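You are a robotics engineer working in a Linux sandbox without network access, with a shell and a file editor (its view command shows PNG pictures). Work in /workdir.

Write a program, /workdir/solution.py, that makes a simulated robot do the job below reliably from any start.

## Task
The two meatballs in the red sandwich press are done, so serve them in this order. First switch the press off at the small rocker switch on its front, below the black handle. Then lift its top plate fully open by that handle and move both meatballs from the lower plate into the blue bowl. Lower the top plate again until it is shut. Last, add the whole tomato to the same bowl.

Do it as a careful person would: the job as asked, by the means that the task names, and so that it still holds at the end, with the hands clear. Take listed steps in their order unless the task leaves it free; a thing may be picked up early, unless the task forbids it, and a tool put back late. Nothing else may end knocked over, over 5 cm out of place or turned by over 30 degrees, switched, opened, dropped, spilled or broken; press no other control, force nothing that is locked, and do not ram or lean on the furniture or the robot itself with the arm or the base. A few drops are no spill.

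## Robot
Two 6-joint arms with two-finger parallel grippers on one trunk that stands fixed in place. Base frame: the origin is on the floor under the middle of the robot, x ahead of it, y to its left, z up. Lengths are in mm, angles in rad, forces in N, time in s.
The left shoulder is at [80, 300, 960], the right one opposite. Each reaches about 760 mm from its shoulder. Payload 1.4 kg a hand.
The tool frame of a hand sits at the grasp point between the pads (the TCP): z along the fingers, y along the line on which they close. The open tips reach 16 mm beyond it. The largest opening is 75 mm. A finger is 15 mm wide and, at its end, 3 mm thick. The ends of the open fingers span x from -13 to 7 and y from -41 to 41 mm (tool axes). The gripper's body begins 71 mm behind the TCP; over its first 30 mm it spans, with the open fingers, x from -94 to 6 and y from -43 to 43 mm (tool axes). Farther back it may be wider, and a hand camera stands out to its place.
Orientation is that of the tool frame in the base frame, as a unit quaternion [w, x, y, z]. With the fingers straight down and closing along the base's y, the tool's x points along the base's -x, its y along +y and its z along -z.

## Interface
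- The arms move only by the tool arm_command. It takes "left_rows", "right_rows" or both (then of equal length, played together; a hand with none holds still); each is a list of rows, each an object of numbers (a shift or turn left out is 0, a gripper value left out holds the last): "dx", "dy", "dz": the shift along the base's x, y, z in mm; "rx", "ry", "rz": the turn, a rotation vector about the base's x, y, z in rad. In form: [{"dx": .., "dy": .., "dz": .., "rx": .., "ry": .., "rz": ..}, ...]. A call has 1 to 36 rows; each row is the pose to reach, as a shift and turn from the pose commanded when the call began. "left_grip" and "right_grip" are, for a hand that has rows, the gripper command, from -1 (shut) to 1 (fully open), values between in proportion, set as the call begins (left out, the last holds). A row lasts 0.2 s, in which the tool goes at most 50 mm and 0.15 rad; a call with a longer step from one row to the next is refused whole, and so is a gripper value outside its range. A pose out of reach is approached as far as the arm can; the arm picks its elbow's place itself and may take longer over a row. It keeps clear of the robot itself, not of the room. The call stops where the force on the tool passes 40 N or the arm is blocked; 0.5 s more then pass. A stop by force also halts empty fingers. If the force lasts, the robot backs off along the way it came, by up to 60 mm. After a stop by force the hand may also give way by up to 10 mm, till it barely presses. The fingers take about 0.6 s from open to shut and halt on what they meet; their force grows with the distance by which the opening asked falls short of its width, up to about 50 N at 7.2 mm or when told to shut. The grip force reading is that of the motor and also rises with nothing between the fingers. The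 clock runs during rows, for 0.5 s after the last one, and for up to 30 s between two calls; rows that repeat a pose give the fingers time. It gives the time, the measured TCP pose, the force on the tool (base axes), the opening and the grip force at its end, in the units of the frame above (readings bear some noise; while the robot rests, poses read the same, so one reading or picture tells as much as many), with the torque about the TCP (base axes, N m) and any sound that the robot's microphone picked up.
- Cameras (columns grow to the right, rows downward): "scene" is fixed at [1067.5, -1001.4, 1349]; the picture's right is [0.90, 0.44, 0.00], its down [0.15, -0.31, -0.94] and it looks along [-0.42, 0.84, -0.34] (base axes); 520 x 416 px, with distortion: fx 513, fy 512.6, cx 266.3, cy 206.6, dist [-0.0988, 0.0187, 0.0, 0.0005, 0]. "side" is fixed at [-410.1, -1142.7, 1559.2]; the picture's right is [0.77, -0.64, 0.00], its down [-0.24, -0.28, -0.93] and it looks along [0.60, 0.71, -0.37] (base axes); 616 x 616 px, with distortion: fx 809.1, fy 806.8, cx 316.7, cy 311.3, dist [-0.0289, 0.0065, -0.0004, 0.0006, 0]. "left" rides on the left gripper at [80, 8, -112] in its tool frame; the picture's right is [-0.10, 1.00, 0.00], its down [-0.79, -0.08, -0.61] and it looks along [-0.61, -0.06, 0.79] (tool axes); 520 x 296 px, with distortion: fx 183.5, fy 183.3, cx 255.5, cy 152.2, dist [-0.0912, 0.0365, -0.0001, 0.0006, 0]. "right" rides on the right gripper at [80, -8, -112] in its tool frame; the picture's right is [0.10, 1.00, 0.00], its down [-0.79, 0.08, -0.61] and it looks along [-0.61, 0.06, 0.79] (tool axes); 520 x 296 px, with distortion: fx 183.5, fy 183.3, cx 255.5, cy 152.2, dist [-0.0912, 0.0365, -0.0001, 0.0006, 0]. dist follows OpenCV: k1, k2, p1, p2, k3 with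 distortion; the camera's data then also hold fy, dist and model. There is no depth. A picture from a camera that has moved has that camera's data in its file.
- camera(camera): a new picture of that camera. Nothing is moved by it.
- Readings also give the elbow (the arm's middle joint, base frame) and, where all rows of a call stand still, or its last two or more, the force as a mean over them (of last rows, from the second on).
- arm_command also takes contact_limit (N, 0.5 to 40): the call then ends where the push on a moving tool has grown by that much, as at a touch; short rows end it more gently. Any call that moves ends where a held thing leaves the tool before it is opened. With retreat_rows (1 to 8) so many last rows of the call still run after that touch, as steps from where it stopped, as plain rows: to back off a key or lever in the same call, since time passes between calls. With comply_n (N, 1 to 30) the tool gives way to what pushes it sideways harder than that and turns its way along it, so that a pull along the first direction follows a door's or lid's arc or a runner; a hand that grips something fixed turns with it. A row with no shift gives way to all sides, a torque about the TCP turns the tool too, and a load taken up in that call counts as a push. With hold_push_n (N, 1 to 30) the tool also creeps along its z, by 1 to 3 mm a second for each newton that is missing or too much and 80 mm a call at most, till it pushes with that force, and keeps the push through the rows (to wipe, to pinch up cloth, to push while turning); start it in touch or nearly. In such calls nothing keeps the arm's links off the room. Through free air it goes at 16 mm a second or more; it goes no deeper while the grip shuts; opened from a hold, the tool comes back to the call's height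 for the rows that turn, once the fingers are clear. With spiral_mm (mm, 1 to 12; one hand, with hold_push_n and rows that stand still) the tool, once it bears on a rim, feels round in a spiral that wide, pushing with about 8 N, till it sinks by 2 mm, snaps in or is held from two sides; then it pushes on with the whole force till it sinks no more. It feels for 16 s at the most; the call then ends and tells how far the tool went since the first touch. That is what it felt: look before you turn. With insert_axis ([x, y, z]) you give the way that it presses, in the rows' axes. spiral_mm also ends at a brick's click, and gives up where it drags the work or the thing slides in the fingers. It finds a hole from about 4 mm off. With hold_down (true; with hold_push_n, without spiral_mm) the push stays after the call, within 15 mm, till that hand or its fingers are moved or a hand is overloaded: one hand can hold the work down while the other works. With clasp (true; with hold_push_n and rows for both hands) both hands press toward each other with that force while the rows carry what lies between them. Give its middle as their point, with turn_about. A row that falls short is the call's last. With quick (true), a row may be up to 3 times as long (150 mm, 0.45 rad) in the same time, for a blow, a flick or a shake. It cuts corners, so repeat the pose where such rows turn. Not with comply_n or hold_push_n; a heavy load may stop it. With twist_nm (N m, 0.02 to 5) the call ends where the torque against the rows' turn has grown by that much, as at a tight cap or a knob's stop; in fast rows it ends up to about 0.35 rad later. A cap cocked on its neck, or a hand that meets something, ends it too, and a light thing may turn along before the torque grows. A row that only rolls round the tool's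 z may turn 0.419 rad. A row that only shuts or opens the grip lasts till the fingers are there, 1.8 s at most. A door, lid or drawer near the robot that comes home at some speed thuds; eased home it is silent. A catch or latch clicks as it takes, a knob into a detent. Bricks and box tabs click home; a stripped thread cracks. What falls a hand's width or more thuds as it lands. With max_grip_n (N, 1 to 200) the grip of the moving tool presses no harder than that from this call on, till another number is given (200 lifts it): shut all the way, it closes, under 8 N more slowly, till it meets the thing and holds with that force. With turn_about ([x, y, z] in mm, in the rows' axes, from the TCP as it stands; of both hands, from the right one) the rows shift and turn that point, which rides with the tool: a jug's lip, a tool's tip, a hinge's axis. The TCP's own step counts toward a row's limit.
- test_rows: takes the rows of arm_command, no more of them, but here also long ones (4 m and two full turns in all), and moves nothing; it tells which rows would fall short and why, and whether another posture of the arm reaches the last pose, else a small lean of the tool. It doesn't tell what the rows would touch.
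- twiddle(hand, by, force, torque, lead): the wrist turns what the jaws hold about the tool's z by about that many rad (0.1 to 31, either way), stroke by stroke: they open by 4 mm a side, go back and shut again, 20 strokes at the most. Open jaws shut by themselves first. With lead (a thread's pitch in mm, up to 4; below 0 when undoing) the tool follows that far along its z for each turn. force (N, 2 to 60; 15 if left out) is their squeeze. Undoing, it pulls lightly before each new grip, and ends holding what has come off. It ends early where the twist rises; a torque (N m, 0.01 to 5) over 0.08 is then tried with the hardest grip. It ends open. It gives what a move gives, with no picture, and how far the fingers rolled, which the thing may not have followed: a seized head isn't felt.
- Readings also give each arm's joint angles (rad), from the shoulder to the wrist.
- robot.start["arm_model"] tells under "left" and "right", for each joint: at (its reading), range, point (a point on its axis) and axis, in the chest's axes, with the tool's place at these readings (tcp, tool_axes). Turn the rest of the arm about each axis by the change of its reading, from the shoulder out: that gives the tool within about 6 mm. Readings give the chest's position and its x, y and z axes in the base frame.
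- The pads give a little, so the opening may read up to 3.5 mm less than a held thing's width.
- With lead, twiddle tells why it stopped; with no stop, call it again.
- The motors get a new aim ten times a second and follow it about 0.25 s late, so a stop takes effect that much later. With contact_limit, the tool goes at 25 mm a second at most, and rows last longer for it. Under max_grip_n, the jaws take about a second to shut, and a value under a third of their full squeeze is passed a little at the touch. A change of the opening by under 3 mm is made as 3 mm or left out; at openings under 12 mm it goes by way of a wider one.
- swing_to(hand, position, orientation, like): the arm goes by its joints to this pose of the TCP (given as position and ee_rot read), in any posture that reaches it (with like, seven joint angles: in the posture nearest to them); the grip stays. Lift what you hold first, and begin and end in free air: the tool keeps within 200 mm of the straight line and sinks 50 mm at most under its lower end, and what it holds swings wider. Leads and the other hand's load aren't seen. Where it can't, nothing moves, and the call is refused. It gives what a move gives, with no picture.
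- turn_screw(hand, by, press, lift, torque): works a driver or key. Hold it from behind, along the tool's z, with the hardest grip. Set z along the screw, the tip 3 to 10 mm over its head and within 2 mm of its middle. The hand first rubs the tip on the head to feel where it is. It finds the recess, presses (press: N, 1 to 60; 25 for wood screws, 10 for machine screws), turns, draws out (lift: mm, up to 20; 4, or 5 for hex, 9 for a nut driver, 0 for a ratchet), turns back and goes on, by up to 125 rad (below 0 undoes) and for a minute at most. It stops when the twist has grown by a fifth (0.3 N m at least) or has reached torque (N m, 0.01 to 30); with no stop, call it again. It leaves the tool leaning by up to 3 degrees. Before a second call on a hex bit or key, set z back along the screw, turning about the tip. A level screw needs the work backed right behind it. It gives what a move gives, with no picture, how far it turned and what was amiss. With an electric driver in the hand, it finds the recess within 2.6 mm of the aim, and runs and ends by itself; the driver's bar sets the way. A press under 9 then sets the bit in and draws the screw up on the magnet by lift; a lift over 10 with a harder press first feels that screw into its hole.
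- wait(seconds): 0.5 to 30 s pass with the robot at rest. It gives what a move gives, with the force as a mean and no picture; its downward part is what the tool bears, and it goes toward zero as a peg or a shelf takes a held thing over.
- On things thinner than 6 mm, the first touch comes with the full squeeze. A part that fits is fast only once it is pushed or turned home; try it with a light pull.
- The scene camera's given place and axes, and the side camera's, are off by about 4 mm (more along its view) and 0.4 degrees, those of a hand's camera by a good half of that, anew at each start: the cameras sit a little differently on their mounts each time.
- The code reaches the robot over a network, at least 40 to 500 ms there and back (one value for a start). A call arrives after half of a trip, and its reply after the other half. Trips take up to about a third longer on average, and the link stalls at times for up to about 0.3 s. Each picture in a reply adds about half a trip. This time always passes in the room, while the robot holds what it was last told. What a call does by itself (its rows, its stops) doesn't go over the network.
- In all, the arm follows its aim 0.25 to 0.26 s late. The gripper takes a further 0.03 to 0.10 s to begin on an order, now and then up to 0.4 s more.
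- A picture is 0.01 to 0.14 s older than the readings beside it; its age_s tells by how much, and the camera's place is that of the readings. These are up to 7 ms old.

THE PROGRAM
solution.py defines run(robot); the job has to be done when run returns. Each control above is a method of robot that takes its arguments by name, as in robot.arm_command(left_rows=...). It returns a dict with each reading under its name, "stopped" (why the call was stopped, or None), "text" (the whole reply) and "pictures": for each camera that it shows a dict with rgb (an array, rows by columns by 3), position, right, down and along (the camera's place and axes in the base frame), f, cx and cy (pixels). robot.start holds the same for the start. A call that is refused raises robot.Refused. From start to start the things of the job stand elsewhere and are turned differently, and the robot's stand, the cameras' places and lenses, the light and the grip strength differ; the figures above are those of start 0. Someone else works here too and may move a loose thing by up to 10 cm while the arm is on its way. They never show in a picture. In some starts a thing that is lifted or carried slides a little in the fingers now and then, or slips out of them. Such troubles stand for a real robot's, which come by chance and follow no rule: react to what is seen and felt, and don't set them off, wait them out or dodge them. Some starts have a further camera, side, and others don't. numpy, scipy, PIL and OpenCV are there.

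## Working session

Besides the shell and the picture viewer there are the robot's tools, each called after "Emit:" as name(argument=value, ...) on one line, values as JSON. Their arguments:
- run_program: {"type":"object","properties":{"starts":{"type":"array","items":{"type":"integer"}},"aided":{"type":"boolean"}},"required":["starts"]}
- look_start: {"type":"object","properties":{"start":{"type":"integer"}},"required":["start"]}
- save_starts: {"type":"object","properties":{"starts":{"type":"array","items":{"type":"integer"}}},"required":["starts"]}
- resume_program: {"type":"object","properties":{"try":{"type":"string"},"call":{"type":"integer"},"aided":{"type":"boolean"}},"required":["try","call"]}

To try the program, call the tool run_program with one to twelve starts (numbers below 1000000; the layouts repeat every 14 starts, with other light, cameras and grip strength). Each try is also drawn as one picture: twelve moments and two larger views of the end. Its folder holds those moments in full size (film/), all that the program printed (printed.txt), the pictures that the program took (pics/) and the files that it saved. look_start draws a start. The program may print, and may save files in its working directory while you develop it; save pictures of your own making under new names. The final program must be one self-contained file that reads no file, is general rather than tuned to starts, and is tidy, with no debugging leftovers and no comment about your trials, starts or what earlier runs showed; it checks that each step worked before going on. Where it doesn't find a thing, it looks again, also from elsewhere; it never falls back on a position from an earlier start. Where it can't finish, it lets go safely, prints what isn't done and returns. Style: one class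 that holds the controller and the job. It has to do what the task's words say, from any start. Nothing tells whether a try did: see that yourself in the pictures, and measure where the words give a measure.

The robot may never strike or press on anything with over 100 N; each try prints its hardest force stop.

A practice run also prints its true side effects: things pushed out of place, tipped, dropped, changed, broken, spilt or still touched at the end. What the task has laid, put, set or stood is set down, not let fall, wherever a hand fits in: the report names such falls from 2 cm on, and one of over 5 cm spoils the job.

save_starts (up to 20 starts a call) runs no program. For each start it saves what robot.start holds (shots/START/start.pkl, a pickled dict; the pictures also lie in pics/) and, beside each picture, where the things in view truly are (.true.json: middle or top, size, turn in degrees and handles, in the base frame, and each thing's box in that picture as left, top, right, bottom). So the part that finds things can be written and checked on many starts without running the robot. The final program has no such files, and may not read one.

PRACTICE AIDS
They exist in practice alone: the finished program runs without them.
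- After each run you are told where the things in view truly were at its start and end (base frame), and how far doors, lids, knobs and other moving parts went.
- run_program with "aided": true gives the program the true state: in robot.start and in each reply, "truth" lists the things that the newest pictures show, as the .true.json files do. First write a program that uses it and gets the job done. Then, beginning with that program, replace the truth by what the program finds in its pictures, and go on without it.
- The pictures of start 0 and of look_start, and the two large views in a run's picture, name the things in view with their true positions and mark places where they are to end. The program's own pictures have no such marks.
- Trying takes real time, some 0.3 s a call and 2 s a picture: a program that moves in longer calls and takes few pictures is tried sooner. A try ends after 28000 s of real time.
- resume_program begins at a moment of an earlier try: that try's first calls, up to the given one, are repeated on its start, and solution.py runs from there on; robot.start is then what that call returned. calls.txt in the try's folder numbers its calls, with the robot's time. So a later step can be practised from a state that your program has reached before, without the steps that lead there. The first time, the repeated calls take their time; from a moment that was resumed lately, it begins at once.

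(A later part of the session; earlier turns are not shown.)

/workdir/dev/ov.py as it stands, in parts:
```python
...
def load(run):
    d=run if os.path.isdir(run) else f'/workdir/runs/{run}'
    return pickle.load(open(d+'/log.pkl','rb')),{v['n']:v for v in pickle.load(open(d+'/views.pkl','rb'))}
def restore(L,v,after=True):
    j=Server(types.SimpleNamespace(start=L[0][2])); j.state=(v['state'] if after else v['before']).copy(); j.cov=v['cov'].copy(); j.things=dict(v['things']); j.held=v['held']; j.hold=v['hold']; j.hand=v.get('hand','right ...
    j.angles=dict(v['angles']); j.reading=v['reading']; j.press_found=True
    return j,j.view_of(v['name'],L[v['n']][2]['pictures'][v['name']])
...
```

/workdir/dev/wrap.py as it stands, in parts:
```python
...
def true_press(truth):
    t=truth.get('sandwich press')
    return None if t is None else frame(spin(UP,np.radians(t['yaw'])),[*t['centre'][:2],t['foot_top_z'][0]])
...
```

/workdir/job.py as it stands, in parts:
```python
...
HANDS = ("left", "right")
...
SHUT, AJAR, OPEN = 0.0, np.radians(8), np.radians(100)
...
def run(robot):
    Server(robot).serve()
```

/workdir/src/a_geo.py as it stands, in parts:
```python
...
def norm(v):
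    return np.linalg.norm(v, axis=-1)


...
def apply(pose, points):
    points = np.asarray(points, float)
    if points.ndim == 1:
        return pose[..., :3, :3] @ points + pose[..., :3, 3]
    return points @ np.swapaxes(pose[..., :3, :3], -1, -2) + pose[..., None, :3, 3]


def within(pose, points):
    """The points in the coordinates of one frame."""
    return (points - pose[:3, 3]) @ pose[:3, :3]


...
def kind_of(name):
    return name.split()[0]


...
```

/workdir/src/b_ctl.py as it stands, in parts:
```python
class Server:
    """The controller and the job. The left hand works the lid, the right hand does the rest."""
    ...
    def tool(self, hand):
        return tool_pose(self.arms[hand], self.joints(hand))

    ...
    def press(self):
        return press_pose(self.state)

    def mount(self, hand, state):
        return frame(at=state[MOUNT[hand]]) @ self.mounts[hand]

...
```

View /workdir/runs/008_start8/film.png

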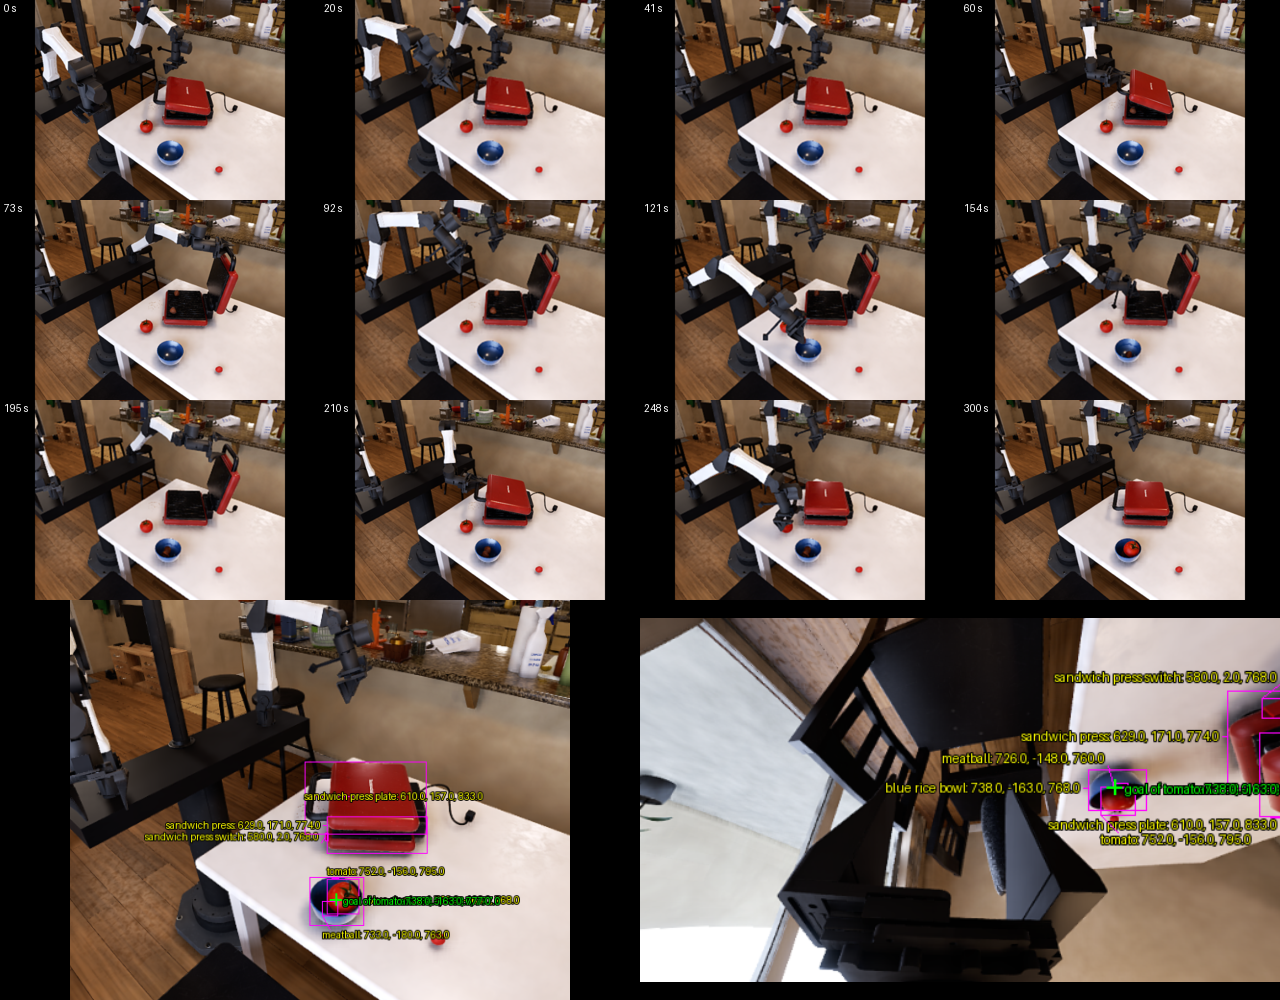

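```bash
cd /workdir; cp job.py /tmp/job_008.py; cut -c1-175 runs/008_start8/debug.txt | sed -n '1,400p' | grep -v "^   search" | sed 's/ mount.*//; s/(true/(/' | sed -n '75,330p'
```

```text
    spot meatball 1 right known @press [102.1 -92.5  74.7] err [-1.1 -8.  -0.3]
[58] t=98.6 right n=4 p=[586.1  15.6 860.5] F=[-6.6 -3.7  4.1] w=51.5 f=0.0 
[59] look right [(125, 0.96)] lid=100.4 ( 100.0, sw -7.0) tool@press [ 105.6 -123.2  107.4] jump [-0.7 -0.6  1.2] [-0.1 -0.   0.1]
    spot meatball 1 right known @press [102.  -93.4  74.6] err [-1.2 -9.  -0.4]
[60] t=100.2 right n=4 p=[600.6  26.9 844.8] F=[-8.3 -5.3  3.7] w=51.5 f=0.1 
[61] look right [(60, 0.83)] lid=100.4 ( 100.0, sw -7.0) tool@press [ 106.4 -105.2   91.1] jump [ 0.8 -0.1  0.3] [-0.1 -0.1 -0. ]
    spot meatball 1 right known @press [100.9 -90.3  73.5] err [-2.3 -5.9 -1.5]
[62] t=102.0 right n=3 p=[609.3  38.2 832.7] F=[-5.9 -2.8  0.9] w=51.5 f=0.0 
[63] look right [(38, 0.97)] lid=100.4 ( 100.0, sw -7.0) tool@press [102.1 -92.4  78.1] jump [-0.3  0.2  0.6] [-0.1 -0.1 -0. ]
    spot meatball 1 right known @press [100.6 -88.6  74.1] err [-2.6 -4.2 -0.9]
[64] t=103.2 right n=2 p=[609.6  39.  830.3] F=[-4.6 -2.9  2.6] w=51.5 f=0.0 
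[65] look right [(39, 0.97)] lid=100.4 ( 100.0, sw -7.0) tool@press [101.7 -91.8  75.7] jump [-1.4  1.1  1.9] [ 0.1 -0.   0. ]
    spot meatball 1 right known @press [101.  -88.1  74.4] err [-2.2 -3.6 -0.6]
[66] t=107.1 right n=8 p=[609.3  39.2 829. ] F=[-4.5 -1.2  1.4] w=31.6 f=4.8 
[67] t=109.3 right n=8 p=[576.4  10.7 879.5] F=[ 4.3  2.7 -2.3] w=31.6 f=4.6 
PLAN place z [ 68.4  33.2 -64.9] y [-62.5  72.6 -28.7] at [-23.8  11.   -0.7] hold [0.2 0.  4. ]
[68] t=112.1 right n=10 p=[ 710.1 -164.3  840.9] F=[-15.3  -2.    0.5] w=31.6 f=4.6 
[69] look right [(89, 0.77)] lid=100.4 ( 100.0, sw -7.0) tool@press [ 323.7 -127.3   90.6] jump [0.5 3.6 3.6] [ 0.4 -0.4 -0.3]
    spot bowl right known @press [351.2 -89.9  27.3] err [ 2.4  2.9 -0.7]
[70] t=114.0 right n=5 p=[ 725.6 -157.   813.8] F=[-10.8  -2.5   1.9] w=31.6 f=4.5 
[71] look right [(80, 0.99)] lid=100.4 ( 100.0, sw -7.0) tool@press [ 329.1 -111.3   62.7] jump [2.1 0.2 1.4] [ 0.  -0.1 -0.2]
    spot bowl right known @press [350.5 -88.1  28.1] err [1.7 4.8 0.1]
[72] t=115.5 right n=3 p=[ 737.  -154.1  807.4] F=[ 4.  -1.3  0.6] w=31.6 f=3.6 
[73] look right [(56, 0.93)] lid=100.4 ( 100.0, sw -7.0) tool@press [ 333.9 -100.6   55.5] jump [-0.3  1.   1.4] [ 0. -0.  0.]
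    spot bowl right known None
    spot bowl right 839 @press [346.9 -87.   27.5] err [-1.9  5.8 -0.5]
[74] t=117.1 right n=4 p=[ 729.  -144.8  781.3] F=[-16.2  -4.5   2.4] w=31.6 f=4.1 
[75] look right [(43, 0.98)] lid=100.4 ( 100.0, sw -7.0) tool@press [ 321.7 -102.5   29.2] jump [-0.8  0.2 -0.7] [-0.2  0.1  0. ]
    spot bowl right known @press [ 327.1 -101.5   28. ] err [ -7.6   1.  -10. ]
[76] t=119.2 right n=6 p=[ 729.2 -144.9  781.7] F=[-8.9 -2.4  1.8] w=31.6 f=3.5 
[77] t=121.4 right n=8 p=[ 699.2 -158.3  832.1] F=[ 8.5  2.3 -1.4] w=31.6 f=4.5 
[78] t=123.4 right n=7 p=[ 651.  -199.6  994.7] F=[7.1 2.1 0.2] w=31.3 f=3.3 
[79] look right [(152, 1.0)] lid=100.4 ( 100.0, sw -7.0) tool@press [ 319.1 -194.   242. ] jump [-3.4  2.4 -0.9] [0.  0.2 0.1]
    spot bowl right known @press [ 337.  -100.1   26.6] err [ 0.3  1.3 -1.4]
PLAN place z [ 82.5  -3.9 -56.4] y [ 5.  99.9  0.4] at [11.5 -3.3  9.9] hold [0.2 0.  4. ]
[80] t=126.9 right n=12 p=[ 717.3 -162.6  849.9] F=[-14.7  -4.9   0.4] w=31.3 f=3.3 
[81] look right [(53, 0.68)] lid=100.4 ( 100.0, sw -7.0) tool@press [ 328.  -118.5   98.3] jump [-0.2  1.8  2.7] [0.4 0.  0.3]
    spot bowl right known @press [ 336.7 -100.1   27.2] err [ 0.   1.4 -0.8]
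[82] t=128.8 right n=5 p=[ 732.9 -163.5  815.6] F=[-9.5 -2.4  1.2] w=31.3 f=3.3 
[83] look right [(38, 0.61)] lid=100.4 ( 100.0, sw -7.0) tool@press [ 335.  -105.3   63.4] jump [-2.5  1.7  1. ] [0.1 0.1 0.3]
    spot bowl right known @press [ 337.  -100.1   27. ] err [ 0.3  1.4 -1. ]
[84] t=130.3 right n=3 p=[ 739.8 -168.4  801.8] F=[-13.   -2.6   1.7] w=31.3 f=3.8 
[85] look right [(30, 0.65)] lid=100.4 ( 100.0, sw -7.0) tool@press [ 343.  -103.    49.2] jump [ 0.6 -0.1  0.9] [ 0.   0.1 -0. ]
    spot bowl right known @press [337.7 -99.4  27.3] err [ 1.   2.  -0.7]
[86] t=131.8 right n=3 p=[ 742.8 -166.8  790.5] F=[-11.1  -3.    1.5] w=31.3 f=3.0 
[87] look right [(27, 0.69)] lid=100.4 ( 100.0, sw -7.0) tool@press [ 343.6 -100.4   37.3] jump [-0.1 -0.3  0.4] [-0.1  0.1 -0. ]
    spot bowl right known @press [337.1 -99.6  27.7] err [ 0.4  1.8 -0.3]
[88] t=133.0 right n=2 p=[ 745.1 -165.9  792.3] F=[ 4.9  1.5 -1.1] w=31.3 f=3.4 
[89] look right [(28, 0.68)] lid=100.4 ( 100.0, sw -7.0) tool@press [344.4 -97.8  38.6] jump [ 0.5 -0.5  0.3] [-0.1  0.  -0.1]
    spot bowl right known @press [336.7 -99.5  27.8] err [ 0.   1.9 -0.2]
[90] t=134.7 right n=3 p=[ 745.4 -165.9  792.8] F=[-5.5 -1.5  0.2] w=41.5 f=0.0 
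[91] t=136.9 right n=8 p=[ 709.1 -165.3  844.1] F=[ 8.5  1.6 -1.8] w=41.5 f=0.2 
[92] t=138.3 right n=3 p=[ 709.5 -165.4  843.8] F=[ 7.7  2.7 -1.1] w=75.0 f=0.1 
[93] t=140.8 right n=9 p=[ 571.4 -104.1  952.6] F=[-4.1 -1.3 -2.2] w=75.0 f=0.0 
[94] look right [(161, 0.94)] lid=100.4 ( 100.0, sw -7.0) tool@press [ 198.  -207.   203.1] jump [ 4.5 -0.3  0.1] [-0.1 -0.7 -0.1]
    spot bowl right known @press [ 339.2 -100.6   26.5] err [ 3.1  1.7 -1.5]
    spot meatball 1 right 1089 @press [348.9 -94.6  21. ] err [2.4 5.1 0. ]
    spot meatball 2 right 1089 None
[95] t=143.6 right n=9 p=[ 420.8   69.1 1027.9] F=[-1.2 -2.3 -2.9] w=75.0 f=0.0 
[96] look right [(114, 0.96)] lid=100.4 ( 100.0, sw -7.0) tool@press [ -29.6 -230.8  279. ] jump [-3.  -2.3  0.7] [-0.3 -0.1  0. ]
    spot meatball 2 right 14806 @press [-70.3 -62.1  74.6] err [-0.6  2.6 -0.4]
PLAN pick right meatball 2 z [ 43.1  85.2 -29.6] y [-89.2  45.2   0. ]
[97] t=145.8 right n=3 p=[ 420.7   69.2 1028.2] F=[ 1.5  1.7 -0.4] w=52.1 f=0.0 
[98] t=148.4 right n=10 p=[508.1 152.1 897.3] F=[0.4 0.3 2.5] w=52.1 f=0.0 
[99] look right [(55, 0.66)] lid=100.4 ( 100.0, sw -7.0) tool@press [ -50.3 -108.8  142.4] jump [-3.   0.9  0.1] [ 0.  -0.2  0.3]
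    spot meatball 2 right known @press [-72.4 -62.7  75.1] err [-2.7  2.   0.1]
[100] t=150.3 right n=5 p=[518.  169.6 861.3] F=[-6.8 -5.7  2.1] w=52.1 f=0.0 
[101] look right [(68, 0.91)] lid=100.4 ( 100.0, sw -7.0) tool@press [-56.5 -90.8 106.1] jump [1.6 1.1 1. ] [-0.  -0.1 -0.4]
    spot meatball 2 right known @press [-72.6 -62.9  74.8] err [-2.9  1.8 -0.2]
[102] t=152.0 right n=4 p=[524.  184.8 846.1] F=[-4.7 -5.   2. ] w=52.1 f=0.0 
[103] look right [(32, 0.82)] lid=100.4 ( 100.0, sw -7.0) tool@press [-65.2 -77.1  90.1] jump [0.  1.  1.3] [ 0.   0.1 -0.1]
    spot meatball 2 right known @press [-72.1 -63.   74.7] err [-2.4  1.7 -0.3]
[104] t=153.5 right n=3 p=[527.1 192.3 831.5] F=[-4.9 -5.8  1.8] w=52.1 f=0.1 
[105] look right [(33, 0.79)] lid=100.4 ( 100.0, sw -7.0) tool@press [-69.2 -70.8  75.1] jump [0.4 1.  1.3] [ 0.   0.  -0.1]
    spot meatball 2 right known @press [-73.6 -62.9  74.1] err [-3.9  1.8 -0.9]
[106] t=157.6 right n=8 p=[526.8 193.8 830.8] F=[-1.6 -2.   1. ] w=31.9 f=5.0 
[107] t=159.8 right n=8 p=[502.6 154.5 875.4] F=[ 6.6  7.6 -4.5] w=31.9 f=5.6 
PLAN place z [ 77.5  36.8 -51.3] y [-42.9  90.3  -0.1] at [24.8 14.6 14.8] hold [-1.7  0.   9. ]
[108] t=163.6 right n=15 p=[ 732.7 -168.7  864.2] F=[-3.  -1.   2.1] w=31.9 f=5.3 
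[109] look right [(156, 0.79)] lid=100.4 ( 100.0, sw -7.0) tool@press [ 338.7 -109.1  112.5] jump [-1.5  2.6  4.5] [ 0.6 -0.   0.5]
    spot bowl right known @press [ 336.9 -101.    27.1] err [ 0.8  1.3 -0.9]
[110] t=165.9 right n=7 p=[ 742.8 -159.5  816.2] F=[-12.1  -3.    2.4] w=31.9 f=4.9 
[111] look right [(112, 0.9)] lid=100.4 ( 100.0, sw -7.0) tool@press [339.8 -97.5  63.4] jump [ 2.2 -0.9 -0.7] [-0.   0.  -0.3]
    spot bowl right known @press [336.7 -99.9  26.3] err [ 0.5  2.4 -1.7]
[112] t=167.3 right n=3 p=[ 751.4 -148.8  809.5] F=[-15.2  -3.1   3.2] w=31.9 f=5.4 
[113] look right [(102, 0.93)] lid=100.3 ( 100.0, sw -7.0) tool@press [336.  -83.9  56.2] jump [-0.3  0.9  0.8] [ 0.1 -0.   0.1]
    spot bowl right known @press [336.8 -99.5  26.4] err [ 0.7  2.8 -1.6]
[114] t=168.9 right n=3 p=[ 755.6 -147.9  801.5] F=[-17.2  -3.6   3.5] w=31.9 f=5.2 
[115] look right [(87, 0.93)] lid=100.3 ( 100.0, sw -7.0) tool@press [338.1 -79.8  48.4] jump [0.1 0.9 1.3] [ 0.1 -0.1  0. ]
    spot bowl right known @press [ 336.2 -101.    26.5] err [ 0.1  1.3 -1.5]
[116] t=170.5 right n=3 p=[ 756.2 -148.1  803.3] F=[-9.5 -1.6  1. ] w=41.9 f=0.1 
[117] t=172.7 right n=8 p=[ 720.6 -161.8  849.7] F=[ 6.9  1.7 -1.1] w=41.9 f=0.0 
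[118] t=174.1 right n=3 p=[ 720.5 -161.9  849.8] F=[ 4.1  0.7 -1.3] w=75.0 f=0.0 
[119] t=178.3 right n=18 p=[ 644.6 -199.9 1045.2] F=[ 6.9  1.  -0.1] w=75.0 f=0.1 
[120] look right [(142, 0.93)] lid=100.3 ( 100.0, sw -7.0) tool@press [ 317.6 -198.3  290.5] jump [-1.4  0.1  0.2] [-0.   0.1  0.1]
    spot bowl right known @press [ 337.3 -102.1   26.7] err [ 2.  -0.4 -1.3]
    spot meatball 1 right 1089 @press [ 316.8 -106.3   23.3] err [-1.  -2.2  3.3]
    spot meatball 2 right 1089 @press [ 349.1 -109.9   21.2] err [0.8 4.6 0.2]
[121] t=184.5 right n=26 p=[ 351.9 -418.9  995.7] F=[ 4.1 -1.6  1.8] w=75.0 f=0.0 
[122] t=188.6 left n=17 p=[ 469.6  373.9 1165.1] F=[-0.3  0.4 -3.4] w=74.7 f=0.0 
[123] look left [(222, 0.74)] lid=100.3 ( 100.0, sw -7.0) tool@press [-260.5  -15.1  419.4] jump [-3.  -1.7  2.2] [ 0.1 -0.2  0.3]
[124] t=190.1 left n=3 p=[ 469.7  373.8 1165.3] F=[-0.2 -0.2 -3. ] w=74.7 f=0.1 
[125] t=192.9 left n=11 p=[ 694.9  297.7 1110. ] F=[-8.2  1.8 -1. ] w=74.7 f=0.0 
[126] look left [(112, 0.82)] lid=100.3 ( 100.0, sw -7.0) tool@press [-63.7 134.6 362.8] jump [ 7.9 -3.5 -7.7] [-0.5 -0.  -0.9]
[127] t=194.6 left n=4 p=[ 719.   323.1 1113.6] F=[-7.4  1.2  0.4] w=74.7 f=0.0 
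[128] look left [(75, 0.83)] lid=100.3 ( 100.0, sw -7.0) tool@press [-70.9 169.5 366.3] jump [-0.3 -0.7 -0.3] [-0.1 -0.1  0.1]
[129] t=196.1 left n=3 p=[ 738.4  334.  1111.6] F=[-9.3  1.2 -2. ] w=74.7 f=0.0 
[130] t=197.7 left n=3 p=[ 739.   334.2 1111.3] F=[-8.   1.  -1.2] w=30.4 f=0.1 
[131] t=199.7 left n=4 p=[ 739.1  334.1 1111.8] F=[-2.   0.8  0.3] w=21.4 f=17.5 
[132] t=202.7 left n=12 p=[ 631.1  257.  1110.5] F=[ 7.4 -1.7 -0.9] w=21.1 f=14.8 
[133] look scene [(198, 0.95)] lid=74.4 ( 74.2, sw -7.0) cpu 0.1
[134] t=206.3 left n=14 p=[ 516.6  177.2 1027.1] F=[ 1.2  2.4 -2.1] w=20.5 f=11.7 
[135] look scene [(217, 0.99)] lid=42.2 ( 42.2, sw -7.0) cpu 0.1
[136] t=210.0 left n=14 p=[451.6 130.1 889.8] F=[ 4.4  1.1 -2.8] w=20.5 f=11.8 
[137] look scene [(243, 0.95)] lid=11.9 ( 11.9, sw -7.0) cpu 0.1
[138] t=215.6 left n=24 p=[440.9 122.1 827.6] F=[0.6 4.5 6.6] w=20.8 f=12.5 heard: thud 
[139] look scene [(240, 0.98)] lid=-0.2 ( -0.0, sw -7.0) cpu 0.1
[140] t=218.1 left n=3 p=[441.4 123.7 828. ] F=[ 0.7 -0.4 -0.1] w=54.6 f=0.0 
[141] t=220.3 left n=8 p=[381.5  82.4 826.2] F=[ 2.7 -2.6 -4.3] w=54.6 f=0.1 
[142] t=221.7 left n=3 p=[380.3  83.4 825.8] F=[ 1.2  1.1 -1.8] w=74.7 f=0.1 
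[143] look scene [(266, 0.95)] lid=-0.2 ( -0.0, sw -7.0) cpu 0.1
[144] t=226.6 left n=15 p=[349.8  69.1 908.3] F=[ 1.8 -3.  -1. ] w=74.7 f=0.0 
[145] look left [(74, 0.54)] lid=-0.1 ( -0.0, sw -7.0) tool@press [ -76.9 -281.6  162. ] jump [ 4.3 -0.3  2.5] [ 0.9  0.2 -0.1]
[146] t=230.1 left n=13 p=[354.3 416.7 992.9] F=[ 2.3 -0.8 -2.9] w=74.7 f=0.1 
[147] t=234.5 right n=19 p=[ 636.  -140.5  991.2] F=[ 0.4 -1.3  0.6] w=75.0 f=0.0 
[148] look right [(102, 0.99)] lid=-0.0 ( -0.0, sw -7.0) tool@press [ 266.4 -174.5  240. ] jump [0.1 0.1 1.1] [ 0.1 -0.  -0.4]
    spot bowl right known @press [ 336.5 -102.9   27.1] err [ 1.2 -1.2 -0.9]
[149] t=237.8 right n=11 p=[ 533.6  -90.1 1038.5] F=[-1.6  0.7 -1.9] w=75.0 f=0.0 
[150] look right [(267, 0.97)] lid=0.0 ( -0.0, sw -7.0) tool@press [ 164.3 -229.7  287.7] jump [-2.6  1.   1.8] [ 0.1 -0.6  0.3]
    spot tomato right known @press [ 175.7 -216.3   25.3] err [ 1.1 -0.1 -0.7]
PLAN pick right tomato z [ 27.3   7.4 -95.9] y [-26.   96.6  -0. ]
[151] t=239.7 right n=3 p=[ 533.5  -90.  1038.7] F=[ 1.5  1.2 -0.4] w=75.0 f=0.0 
[152] t=244.5 right n=21 p=[537.6 -94.4 850.1] F=[-1.2 -0.8 -0.4] w=75.0 f=0.1 
[153] look right [(58, 0.98)] lid=0.0 ( -0.0, sw -7.0) tool@press [ 167.8 -230.1  104.6] jump [-2.3  2.1  0.7] [0.4 0.3 0.1]
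    spot tomato right known @press [ 174.2 -217.3   25.3] err [-0.3 -1.1 -0.7]
[154] t=246.4 right n=5 p=[538.9 -94.5 809. ] F=[-0.9  0.9  0.5] w=75.0 f=0.1 
[155] look right [(41, 1.0)] lid=0.0 ( -0.0, sw -7.0) tool@press [ 168.1 -230.6   64.3] jump [-0.2 -0.6  1.5] [-0.1  0.1 -0.1]
    spot tomato right known @press [ 173.6 -217.9   25.3] err [-0.9 -1.7 -0.7]
[156] t=248.0 right n=3 p=[543.3 -96.6 782.6] F=[-2.6 -1.5  2.5] w=75.0 f=0.0 
[157] look right [(40, 1.0)] lid=0.0 ( -0.0, sw -7.0) tool@press [ 172.3 -228.3   38.4] jump [ 0.7 -0.   0.4] [-0.1 -0.1  0. ]
    spot tomato right known @press [ 173.  -218.3   25.2] err [-1.6 -2.  -0.8]
[158] t=249.4 right n=3 p=[549.1 -91.8 775.7] F=[-10.5  -4.5   0.7] w=75.0 f=0.0 
[159] look right [(38, 0.86)] lid=0.1 ( -0.0, sw -7.0) tool@press [ 170.1 -221.5   31. ] jump [-1.3 -0.  -0.1] [-0.1  0.1  0.2]
    spot tomato right known @press [ 170.  -218.5   24.9] err [-4.5 -2.3 -1.1]
[160] t=250.7 right n=2 p=[546.9 -90.  767.9] F=[3.8 0.5 1.2] w=75.0 f=0.1 
[161] look right [(35, 0.97)] lid=0.1 ( -0.0, sw -7.0) tool@press [ 167.8 -222.9   23.1] jump [-0.3 -0.  -0. ] [-0.1  0.  -0. ]
    spot tomato right known @press [ 169.3 -218.6   25.3] err [-5.3 -2.4 -0.7]
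[162] t=253.9 right n=8 p=[546.2 -90.  766.3] F=[-1.3 -1.3  1.3] w=63.5 f=3.4 
[163] t=256.1 right n=8 p=[531.5 -94.7 825.5] F=[ 7.   2.6 -1.8] w=63.5 f=3.3 
PLAN place z [ 83.4  19.8 -51.5] y [-23.3  97.3  -0.2] at [ 6.4 -1.1 33.7] hold [-4.9  0.  -0.9]
[164] t=258.8 right n=10 p=[ 708.5 -174.   859.7] F=[1.1 0.6 1.6] w=63.5 f=3.3 
[165] look right [(75, 1.0)] lid=0.1 ( -0.0, sw -7.0) tool@press [ 330.5 -134.5  109. ] jump [ 1.2 -0.4  1. ] [-0.1 -0.1 -0.1]
    spot bowl right known @press [ 337.8 -102.5   27.7] err [ 2.5 -0.8 -0.3]
[166] t=260.7 right n=5 p=[ 728.6 -165.6  824.5] F=[-9.8 -2.4  0.7] w=63.5 f=3.0 
[167] look right [(52, 1.0)] lid=0.1 ( -0.0, sw -7.0) tool@press [ 337.9 -115.1   72. ] jump [ 2.8 -1.6 -0.6] [-0.1  0.1 -0.3]
    spot bowl right known @press [ 337.8 -101.9   26.4] err [ 2.5 -0.2 -1.6]
[168] t=262.2 right n=3 p=[ 734.5 -160.   813.8] F=[-10.   -2.2   2.2] w=63.5 f=2.9 
[169] look right [(57, 1.0)] lid=0.1 ( -0.0, sw -7.0) tool@press [ 336.9 -107.3   61.6] jump [-0.1  0.1  0.5] [-0.1  0.  -0. ]
    spot bowl right known @press [ 339.1 -101.1   27. ] err [ 3.8  0.6 -1. ]
[170] t=263.6 right n=3 p=[ 745.1 -159.1  810.3] F=[-9.2 -1.8  0.8] w=63.5 f=3.1 
[171] look right [(61, 1.0)] lid=0.0 ( -0.0, sw -7.0) tool@press [341.2 -97.9  58.2] jump [-1.6  0.8  1. ] [-0.  -0.   0.2]
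    spot bowl right known None
    spot bowl right 833 @press [429.3  -5.5  27.5] err [94.  96.2 -0.5]
[172] t=265.7 right n=6 p=[ 745.2 -159.4  810.4] F=[-7.3 -1.6  0.6] w=63.5 f=3.4 
[173] t=267.9 right n=8 p=[ 704.8 -166.9  854. ] F=[ 7.3  1.7 -3.2] w=63.5 f=3.0 
[174] t=271.5 right n=15 p=[ 765.6 -234.2 1014.8] F=[-10.2  -0.6  -3.4] w=63.5 f=3.5 
[175] look right [(102, 0.93)] lid=0.0 ( -0.0, sw -7.0) tool@press [ 412.  -121.2  252.5] jump [-3.5  1.3 -6.5] [-0.7  0.6 -0.2]
    spot bowl right known None
    spot bowl right 841 @press [ 337.6 -101.9   27.2] err [ 2.3 -0.2 -0.8]
[176] t=274.2 right n=5 p=[ 676.9 -169.5 1023.9] F=[-2.  -0.2 -1.5] w=62.6 f=4.9 
[177] look right [(179, 0.96)] lid=0.0 ( -0.0, sw -7.0) tool@press [ 311.3 -157.   269.3] jump [1.  3.2 4. ] [ 0.8 -0.1 -0. ]
    spot bowl right known @press [ 335.8 -102.5   27. ] err [ 0.5 -0.8 -1. ]
PLAN place z [ 86.5  22.1 -45.1] y [-24.7  96.9   0.1] at [ 1.4  2.6 34.1] hold [-4.9  0.  -0.9]
[178] t=278.0 right n=14 p=[ 701.5 -168.1  860.4] F=[0.9 1.5 0.5] w=62.6 f=4.5 
[179] look right [(81, 1.0)] lid=0.0 ( -0.0, sw -7.0) tool@press [ 321.2 -135.3  107.3] jump [-2.9  1.9  2.6] [-0.  -0.1  0.5]
    spot bowl right known @press [ 337.4 -102.4   27.2] err [ 2.2 -0.7 -0.8]
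[180] t=279.9 right n=5 p=[ 722.1 -166.2  822.8] F=[-3.7 -1.1  0.3] w=62.6 f=4.2 
[181] look right [(66, 1.0)] lid=0.0 ( -0.0, sw -7.0) tool@press [ 331.5 -118.5   69.1] jump [ 0.2 -0.3  0.6] [-0.1 -0.1  0. ]
    spot bowl right known @press [ 338.3 -101.    26.7] err [ 3.   0.7 -1.3]
[182] t=281.3 right n=3 p=[ 733.2 -161.5  818.7] F=[-8.8 -2.2  0.5] w=62.6 f=3.7 
[183] look right [(67, 1.0)] lid=0.0 ( -0.0, sw -7.0) tool@press [ 336.1 -107.5   65.5] jump [1.4 0.  2. ] [ 0.1 -0.2 -0. ]
    spot bowl right known @press [ 337.5 -102.7   27.4] err [ 2.2 -1.  -0.6]
[184] t=282.6 right n=2 p=[ 740.3 -158.2  815.2] F=[-10.3  -1.5   2.3] w=62.6 f=4.4 
[185] look right [(63, 1.0)] lid=0.0 ( -0.0, sw -7.0) tool@press [ 338.8 -100.    62.5] jump [1.7 0.  2.1] [ 0.1 -0.2 -0.2]
    spot bowl right known @press [ 336.8 -102.5   27.9] err [ 1.5 -0.8 -0.1]
[186] t=283.8 right n=2 p=[ 740.1 -156.9  814.9] F=[6.4 0.4 0.1] w=62.6 f=4.2 
[187] look right [(64, 1.0)] lid=0.0 ( -0.0, sw -7.0) tool@press [ 338.4 -100.    62.2] jump [0.6 0.1 1.4] [ 0.  -0.1 -0. ]
    spot bowl right known @press [ 336.6 -104.    27.8] err [ 1.3 -2.3 -0.2]
[188] t=285.1 right n=2 p=[ 739.2 -157.7  815.1] F=[ 5.2 -0.1 -1.2] w=62.6 f=5.1 
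[189] t=286.9 right n=3 p=[ 739.5 -157.9  815.4] F=[ 2.   0.5 -0.3] w=72.5 f=0.5 
[190] t=289.1 right n=8 p=[ 695.1 -165.9  859.3] F=[ 7.4  1.6 -2.2] w=72.5 f=0.2 
[191] t=293.0 right n=16 p=[ 676.9 -157.  1066.5] F=[-7.2 -2.  -4.4] w=72.5 f=0.0 
[192] look right [(142, 0.93)] lid=0.0 ( -0.0, sw -7.0) tool@press [ 301.5 -149.1  312.1] jump [-1.7  2.2 -1.9] [-0.1  0.2 -0.2]
    spot bowl right known @press [ 336.7 -102.5   27.8] err [ 0.6 -0.2 -0.2]
[193] t=294.7 right n=4 p=[ 640.3 -121.  1021.5] F=[6.4 3.6 2.9] w=72.5 f=0.0 
[194] look right [(90, 1.0)] lid=0.0 ( -0.0, sw -7.0) tool@press [ 252.3 -158.8  268.2] jump [-0.2  0.7  1.1] [ 0.  -0.1 -0.1]
    spot tomato right known @press [336.2 -96.7  64.6] err [-2.2 -9.9  9.6]
[195] t=299.7 right n=21 p=[ 354.  -415.5  999.4] F=[ 4.  -0.6  1.7] w=72.5 f=0.0 
The meatballs and the tomato are in the bowl; the press is off and shut.
```

```bash
cd /workdir/dev; cat > summ.py <<'E'
from ov import *
import glob
# summ.py run... : events of a run from the truth
def short(n): return n.split()[-1]
for pat in sys.argv[1:]:
  for d in sorted(glob.glob('/workdir/runs/'+pat+'*'),key=lambda x:(x.split('_start')[0],int(x.split('_start')[1].split('_')[0]))):
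    L,V=load(d); dbg=open(d+'/debug.txt').read().split('\n')
    print('==',os.path.basename(d),'calls',len(L),'side' if 'side' in L[0][2]['pictures'] else '', dbg[-2][:110])
    last={}; w={h:75 for h in HANDS}; prevballs=[]; rel=None
    for i,(n,k,o) in enumerate(L):
        tr=o.get('truth',[])
        balls=[np.array(t['centre']) for t in tr if t['name']=='meatball']
        for t in tr:
            nm=short(t['name']); c=np.array(t['centre'])
            if nm in('bowl','press','tomato'):
                held=i in V and V[i]['held']=='tomato' or w['right']>55 and w['right']<69
                if nm in last and norm(c-last[nm])>2.5 and not(nm=='tomato' and held): print(f'   [{i}] {nm} moved {c-last[nm]} tilt {t["tilt"]}')
                if nm not in last or norm(c-last[nm])>2.5: last[nm]=c
        if n=='arm_command':
            h='left' if 'left_rows' in k else 'right'
            if o.get('stopped'): print(f'   [{i}] STOP',o['stopped'])
            if o.get('heard'): print(f'   [{i}] heard',o['heard']) if o['heard'].strip()!='click' else None
            g=k.get(h+'_grip')
            pv=max([x for x in V if x<i],default=0); held=V[pv]['held'] if pv else None
            if g is not None and g>-1 and held and o[h+'_grip_width']>w[h]+3 and i-pv<=2:
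                tp=np.array(L[pv][2][h+'_position']); c=[np.array(t['centre']) for t in L[pv][2].get('truth',[]) if short(t['name'])==kind_of(held)]
                if c:
                    c=min(c,key=lambda x:norm(x-tp)); j,_=restore(L,V[pv])
                    from wrap import true_press
                    P=[true_press({t['name']:t for t in L[q][2]['truth']}) for q in range(pv,-1,-1) if any(t['name']=='sandwich press' for t in L[q][2].get('truth',[]))][0]
                    th=within(j.tool(h),apply(j.press(),within(P,c)))
                    print(f'   [{i}] release {held} rel bowl {(c-last["bowl"])[:2]} h {c[2]-740:.0f} pitch {np.degrees(np.arcsin(-j.tool(h)[2,2])):.0f} hold {j.hold.round()} true {th.round()}')
            w[h]=o[h+'_grip_width']
    print('   plans',sum('PLAN pick' in l for l in dbg),sum('PLAN place' in l for l in dbg),'switch',sum('PLAN switch' in l for l in dbg),'unaligned',sum(not v['aligned'] for v in V.values())-1,'bowl',last.get('bowl'))
E
python summ.py 008
```

```text
== 008_start0 calls 171 side The meatballs and the tomato are in the bowl; the press is off and shut.
   [78] bowl moved [-7.  1.  6.] tilt 15
   [79] bowl moved [-8.  1.  3.] tilt 28Traceback (most recent call last):
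  File "/workdir/dev/summ.py", line 26, in <module>
    tp=np.array(L[pv][2][h+'_position']); c=[np.array(t['centre']) for t in L[pv][2].get('truth',[]) if short(t['name'])==kind_of(held)]
                ~~~~~~~~^^^^^^^^^^^^^^^
KeyError: 'right_position'
```

```bash
cd /workdir/dev; sed -i "s/tp=np.array(L\[pv\]\[2\]\[h+'_position'\])/tp=np.array(o[h+'_position'])/" summ.py; python summ.py 008
```

```text
== 008_start0 calls 171 side The meatballs and the tomato are in the bowl; the press is off and shut.
   [78] bowl moved [-7.  1.  6.] tilt 15
   [79] bowl moved [-8.  1.  3.] tilt 28
   [79] release meatball 2 rel bowl [ 9. 10.] h 61 pitch 30 hold [-2. -0.  5.] true [1. 1. 1.]
   [80] bowl moved [-14.   2.   2.] tilt 46
   [82] bowl moved [ 29.  -2. -11.] tilt 0
   [110] release meatball 2 rel bowl [  4. -22.] h 58 pitch 28 hold [ 1. -0.  9.] true [ 2. -1.  3.]
   [164] release tomato rel bowl [-1. -5.] h 66 pitch 27 hold [-6. -0.  2.] true [-7. -0.  1.]
   [165] tomato moved [-10.  -4.   0.] tilt 61
   plans 3 3 switch 1 unaligned 0 bowl [ 768. -119.  768.]
== 008_start4 calls 174 side The meatballs and the tomato are in the bowl; the press is off and shut.
   [71] release meatball 2 rel bowl [7. 2.] h 27 pitch 71 hold [-1.  0.  5.] true [-0. -1.  2.]
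   [97] release meatball 2 rel bowl [-24. -16.] h 33 pitch 72 hold [-4.  0.  7.] true [5. 1. 3.]
   [98] bowl moved [-2. -3.  0.] tilt 0
   [167] release tomato rel bowl [-12.  -1.] h 61 pitch 61 hold [-4.  0.  2.] true [-2. -1. -2.]
   [168] tomato moved [ 3.  6. -3.] tilt 32
   plans 3 4 switch 1 unaligned 2 bowl [ 586. -136.  768.]
== 008_start8 calls 196 side The meatballs and the tomato are in the bowl; the press is off and shut.
   [74] bowl moved [-16.   6.  10.] tilt 28
   [77] bowl moved [  2.  -1. -10.] tilt 0
   [90] release meatball 1 rel bowl [13. -7.] h 38 pitch 35 hold [0. 0. 4.] true [-3. -2.  5.]
   [116] release meatball 2 rel bowl [23. 12.] h 49 pitch 31 hold [-2.  0.  9.] true [-3. -1.  3.]
   [138] heard thud
   [189] release tomato rel bowl [6. 1.] h 67 pitch 26 hold [-5.  0. -1.] true [-6.  1.  2.]
   plans 3 5 switch 1 unaligned 0 bowl [ 739. -163.  768.]
```

```bash
cd /workdir; cat > dev/dbg.sh <<'E'
# dbg.sh run from to
awk -v a=$2 -v b=$3 '/^\[[0-9]+\]/{n=substr($1,2)+0} n>=a&&n<=b' /workdir/runs/$1/debug.txt | sed 's/ mount.*//; s/(true/(/; s/ lid=[^)]*)//' | cut -c1-170
E
sh dev/dbg.sh 008_start0 64 112; cd dev; python ov.py 008_start0 1.3 0 72 74 76 78 105 107
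```

```text
[64] t=109.2 right n=3 p=[604.4  58.1 831.5] F=[-8.7 -6.6  3.7] w=52.1 f=0.1 
[65] look right [(28, 1.0)] tool@press [ 86.8 -82.1  74.7] jump [ 0.8  0.6 -0. ] [-0.1 -0.2 -0.1]
    spot meatball 2 right known @press [ 90.1 -78.1  74.4] err [-0.7  1.3 -0.6]
[66] t=113.2 right n=8 p=[606.1  57.2 831.6] F=[-3.2 -2.9  1.4] w=31.5 f=3.8 
[67] t=115.5 right n=8 p=[565.6  52.2 877.4] F=[ 4.6  3.9 -2.6] w=31.5 f=3.1 
   search merit -23.4 cpu 0.1
PLAN place z [ 74.9  35.8 -55.7] y [-65.5  53.  -53.9] at [-22.9   6.1  -2.2] hold [-1.6 -0.   4.9]
[68] t=118.8 right n=12 p=[ 715.1 -119.5  845. ] F=[-1.5 -0.3  3.2] w=31.5 f=3.1 
[69] look right [(84, 0.77)] tool@press [290.8 -92.3  91.1] jump [-1.9  2.7  2.4] [ 0.  -0.1 -0.3]
    spot bowl right known @press [318.9 -46.3  27.6] err [ 0.6  8.2 -0.4]
[70] t=121.0 right n=5 p=[ 738.8 -113.5  822.3] F=[-11.9  -3.2   3. ] w=31.5 f=3.2 
[71] look right [(65, 0.9)] tool@press [299.4 -69.4  68.7] jump [-0.3  1.8  1.6] [ 0.  -0.2 -0.1]
    spot bowl right known @press [318.8 -44.7  28.1] err [-0.2  9.   0.1]
[72] t=122.9 right n=4 p=[ 750.  -110.6  818.5] F=[-9.6 -2.2  5.2] w=31.5 f=2.5 
[73] look right [(53, 0.88)] tool@press [303.1 -59.1  65.3] jump [0.2 0.7 0.5] [-0.1 -0.1 -0. ]
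    spot bowl right known @press [317.8 -44.2  28.1] err [-1.1  9.5  0.1]
[74] t=125.2 right n=5 p=[ 755.8 -107.1  816.3] F=[-12.8  -3.7   5.3] w=31.5 f=2.8 
[75] look right [(47, 0.92)] tool@press [304.5 -52.6  63.7] jump [1.9 0.3 0.8] [-0.  -0.2 -0.2]
    spot bowl right known None
    spot bowl right 814 None
[76] t=127.5 right n=5 p=[ 755.8 -106.   815. ] F=[-11.8  -3.2   8. ] w=31.5 f=2.8 
[77] look right [(48, 0.94)] tool@press [304.6 -52.7  62.9] jump [1.2 0.6 1.7] [ 0.  -0.2 -0. ]
    spot bowl right known @press [317.4 -43.4  27.6] err [-0.7  9.7 -1.4]
[78] t=129.5 right n=5 p=[ 751.5 -105.5  804.8] F=[-2.  -0.5  4.5] w=31.5 f=2.9 
[79] t=131.7 right n=3 p=[ 749.2 -107.1  799.5] F=[ 1.8  0.4 -0.4] w=41.6 f=0.0 
[80] t=133.9 right n=8 p=[ 698.5 -124.5  812.9] F=[ 7.1  2.9 -1.1] w=41.6 f=0.1 
[81] t=135.4 right n=3 p=[ 699.1 -124.1  814. ] F=[ 3.   1.7 -2.2] w=74.5 f=0.1 
[82] t=138.3 right n=11 p=[ 692.2 -194.  1031.9] F=[ 6.7  1.9 -0.5] w=74.5 f=0.0 
[83] look right [(72, 0.91)] tool@press [ 336.3 -150.   276.7] jump [-3.3  2.2 -4.6] [-0.4  0.3  0.2]
    spot bowl right known @press [317.7 -46.5  26.5] err [ 1.   6.8 -1.5]
    spot meatball 1 right 1089 @press [332.7 -40.   21.5] err [-0.8  6.7  0.5]
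    spot meatball 2 right 1089 None
[84] t=141.9 right n=12 p=[ 453.7   29.7 1080.2] F=[2.4 2.4 0.2] w=74.5 f=0.0 
[85] look right [(222, 0.93)] tool@press [  23.6 -223.2  331.4] jump [ 2.6  2.6 -1.1] [ 0.1 -0.1 -0.5]
    spot meatball 2 right 14793 @press [ 10.2 -89.6  74.5] err [ 0.1  0.5 -0.5]
   search merit 2.0 cpu 0.5
PLAN pick right meatball 2 z [ 54.7  78.3 -29.6] y [-82.   57.3   0.1]
[86] t=144.3 right n=3 p=[ 453.    29.2 1082. ] F=[2.8 2.9 1.2] w=51.4 f=0.2 
[87] t=148.5 right n=17 p=[518.8  71.2 903.5] F=[-2.9 -0.4  0.5] w=51.4 f=0.0 
[88] look right [(95, 0.71)] tool@press [  26.2 -141.   145. ] jump [-0.2 -0.6  0.9] [ 0.1 -0.2  0.3]
    spot meatball 2 right known @press [  9.5 -90.   74. ] err [-0.6  0.1 -1. ]
[89] t=150.7 right n=5 p=[534.2  87.9 872.4] F=[-4.7 -3.8  2.7] w=51.4 f=0.2 
[90] look right [(120, 0.88)] tool@press [  24.6 -119.   112.8] jump [ 3.3  0.8 -1.3] [-0.2 -0.1 -0.3]
    spot meatball 2 right known @press [  9.5 -90.   73.6] err [-0.6  0.2 -1.4]
[91] t=152.7 right n=4 p=[540.8 106.5 856.4] F=[-5.7 -4.5  2. ] w=51.4 f=0.0 
[92] look right [(73, 0.81)] tool@press [  14.1 -101.9   97.8] jump [0.1 2.2 1.2] [ 0.3 -0.2 -0.1]
    spot meatball 2 right known @press [  8.4 -88.7  73.1] err [-1.7  1.4 -1.9]
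[93] t=154.7 right n=4 p=[546.1 114.6 839.9] F=[-5.7 -3.9  4.2] w=51.4 f=0.0 
[94] look right [(66, 0.88)] tool@press [ 11.  -94.4  79.7] jump [0.7 1.6 0.7] [ 0.1 -0.1 -0.2]
    spot meatball 2 right known @press [  7.7 -87.9  74. ] err [-2.5  2.2 -1. ]
[95] t=156.2 right n=2 p=[544.1 115.9 838.1] F=[-3.4 -3.3 -0.1] w=51.4 f=0.0 
[96] look right [(68, 0.93)] tool@press [  9.2 -95.4  77.2] jump [0.2 1.3 0.4] [ 0.1 -0.  -0.1]
    spot meatball 2 right known @press [  7.4 -87.2  74.1] err [-2.7  2.9 -0.9]
[97] t=160.0 right n=8 p=[544.5 116.4 838.3] F=[-1.2 -1.7  0.4] w=31.1 f=6.3 
[98] t=162.3 right n=8 p=[516.7  82.5 894. ] F=[ 3.   3.6 -2.2] w=31.1 f=7.0 
   search merit -22.7 cpu 0.1
PLAN place z [ 86.7  17.7 -46.5] y [-20.8  97.8  -1.5] at [  7.3 -19.4  27.4] hold [ 0.5 -0.   8.8]
[99] t=165.6 right n=12 p=[ 735.4 -134.8  880.9] F=[-11.3  -2.5   0.5] w=31.1 f=6.0 
[100] look right [(129, 0.79)] tool@press [314.2 -85.8 124.1] jump [-6.6  4.2  3.3] [0.3 0.2 0. ]
    spot bowl right known @press [318.7 -49.4  26.5] err [ 2.   3.9 -1.5]
[101] t=168.1 right n=7 p=[ 753.3 -141.9  843. ] F=[-9.8 -1.1  0.4] w=31.1 f=5.9 
[102] look right [(88, 0.85)] tool@press [330.4 -75.8  86.1] jump [ 1.2  0.4 -0.1] [-0.  -0.  -0.2]
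    spot bowl right known None
    spot bowl right 815 None
[103] t=169.8 right n=3 p=[ 759.6 -140.5  826.6] F=[-10.5  -1.8   0.8] w=31.1 f=5.7 
[104] look right [(77, 0.87)] tool@press [332.5 -70.3  69.2] jump [ 0.9  0.1 -0.5] [-0.   0.  -0.1]
    spot bowl right known @press [320.1 -50.   26.8] err [ 3.4  3.3 -1.2]
[105] t=171.5 right n=3 p=[ 764.6 -140.8  819.8] F=[-18.4  -4.2   2.4] w=31.1 f=6.4 
[106] look right [(65, 0.79)] tool@press [334.8 -66.1  62.5] jump [-0.4  0.7 -0.8] [-0.   0.1  0. ]
    spot bowl right known @press [319.4 -48.   26.5] err [ 2.7  5.3 -1.5]
[107] t=173.0 right n=2 p=[ 766.2 -139.1  819.3] F=[-10.2  -2.7   1.8] w=31.1 f=6.4 
[108] look right [(64, 0.78)] tool@press [335.4 -64.2  61.2] jump [ 1.3  0.2 -0.1] [ 0.   0.  -0.1]
    spot bowl right known @press [318.1 -47.1  26.3] err [ 1.4  6.1 -1.7]
[109] t=174.5 right n=2 p=[ 764.6 -138.4  816.3] F=[-9.9 -2.6  0.8] w=31.1 f=6.5 
[110] t=175.8 right n=3 p=[ 764.8 -137.8  816.7] F=[-10.3  -2.1   2.1] w=41.3 f=0.1 
[111] t=178.3 right n=8 p=[ 727.5 -145.2  864.2] F=[ 9.5  1.8 -2.9] w=41.3 f=0.0 
[112] t=179.8 right n=3 p=[ 727.4 -145.   864.3] F=[ 8.6  1.6 -2. ] w=74.9 f=0.0 Traceback (most recent call last):
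  File "/workdir/dev/ov.py", line 36, in <module>
    j,view=restore(L,V[n]); im=draw(j,view,sc,marks)
                     ~^^^
KeyError: 72
```

View /workdir/v/ov.png

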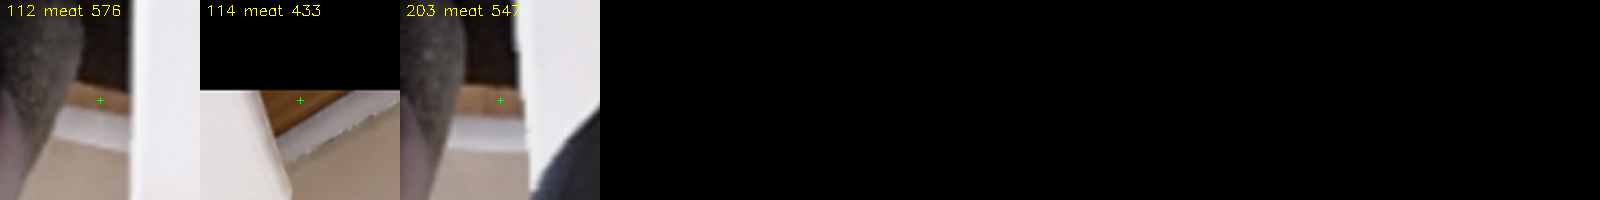

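```bash
cd /workdir/dev; cat > lay.py <<'E'
from ov import *
import json,glob
def layout(n):
    st=pickle.load(open(f'/workdir/shots/{n}/start.pkl','rb'))
    tr=json.load(open(glob.glob(f'/workdir/shots/{n}/pics/*scene*.true.json')[0]))
    tr=tr if isinstance(tr,list) else list(tr.values())[0]
    j=Server(types.SimpleNamespace(start=st)); k=0
    for t in tr:
        nm=t['name'].split()[-1]
        if t['name']=='sandwich press': j.state[:4]=[*t['centre'][:2],740,np.radians(t['yaw'])]
        if nm in('bowl','tomato'): j.things[nm]=np.array(t['centre'],float)
        if nm=='meatball': k+=1; j.things[f'meatball {k}']=np.array(t['centre'],float)
    j.press_found=True; j.state[4]=OPEN; j.reading=dict(st)
    return j
if __name__=='__main__':
    for n in range(14):
        j=layout(n); sh=j.arms['right']['point'][0]
        print(n,j.state[:2],'bowl',j.things['bowl'][:2],int(norm((j.things['bowl']-sh)[:2])),'tomato',j.things['tomato'][:2],'shoulder',j.arms['right']['point'][1].round(),[within(j.press(),v)[:2].round() for k,v in j.things.items() if 'meat' in k])
    print(j.arms['right']['lengths'],j.arms['right']['wrist'],j.arms['right']['jut'],np.degrees(j.arms['right']['range']))
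E
python lay.py
```

```text
Traceback (most recent call last):
  File "/workdir/dev/lay.py", line 17, in <module>
    j=layout(n); sh=j.arms['right']['point'][0]
  File "/workdir/dev/lay.py", line 8, in layout
    for t in tr:
             ^^
TypeError: 'float' object is not iterable
```

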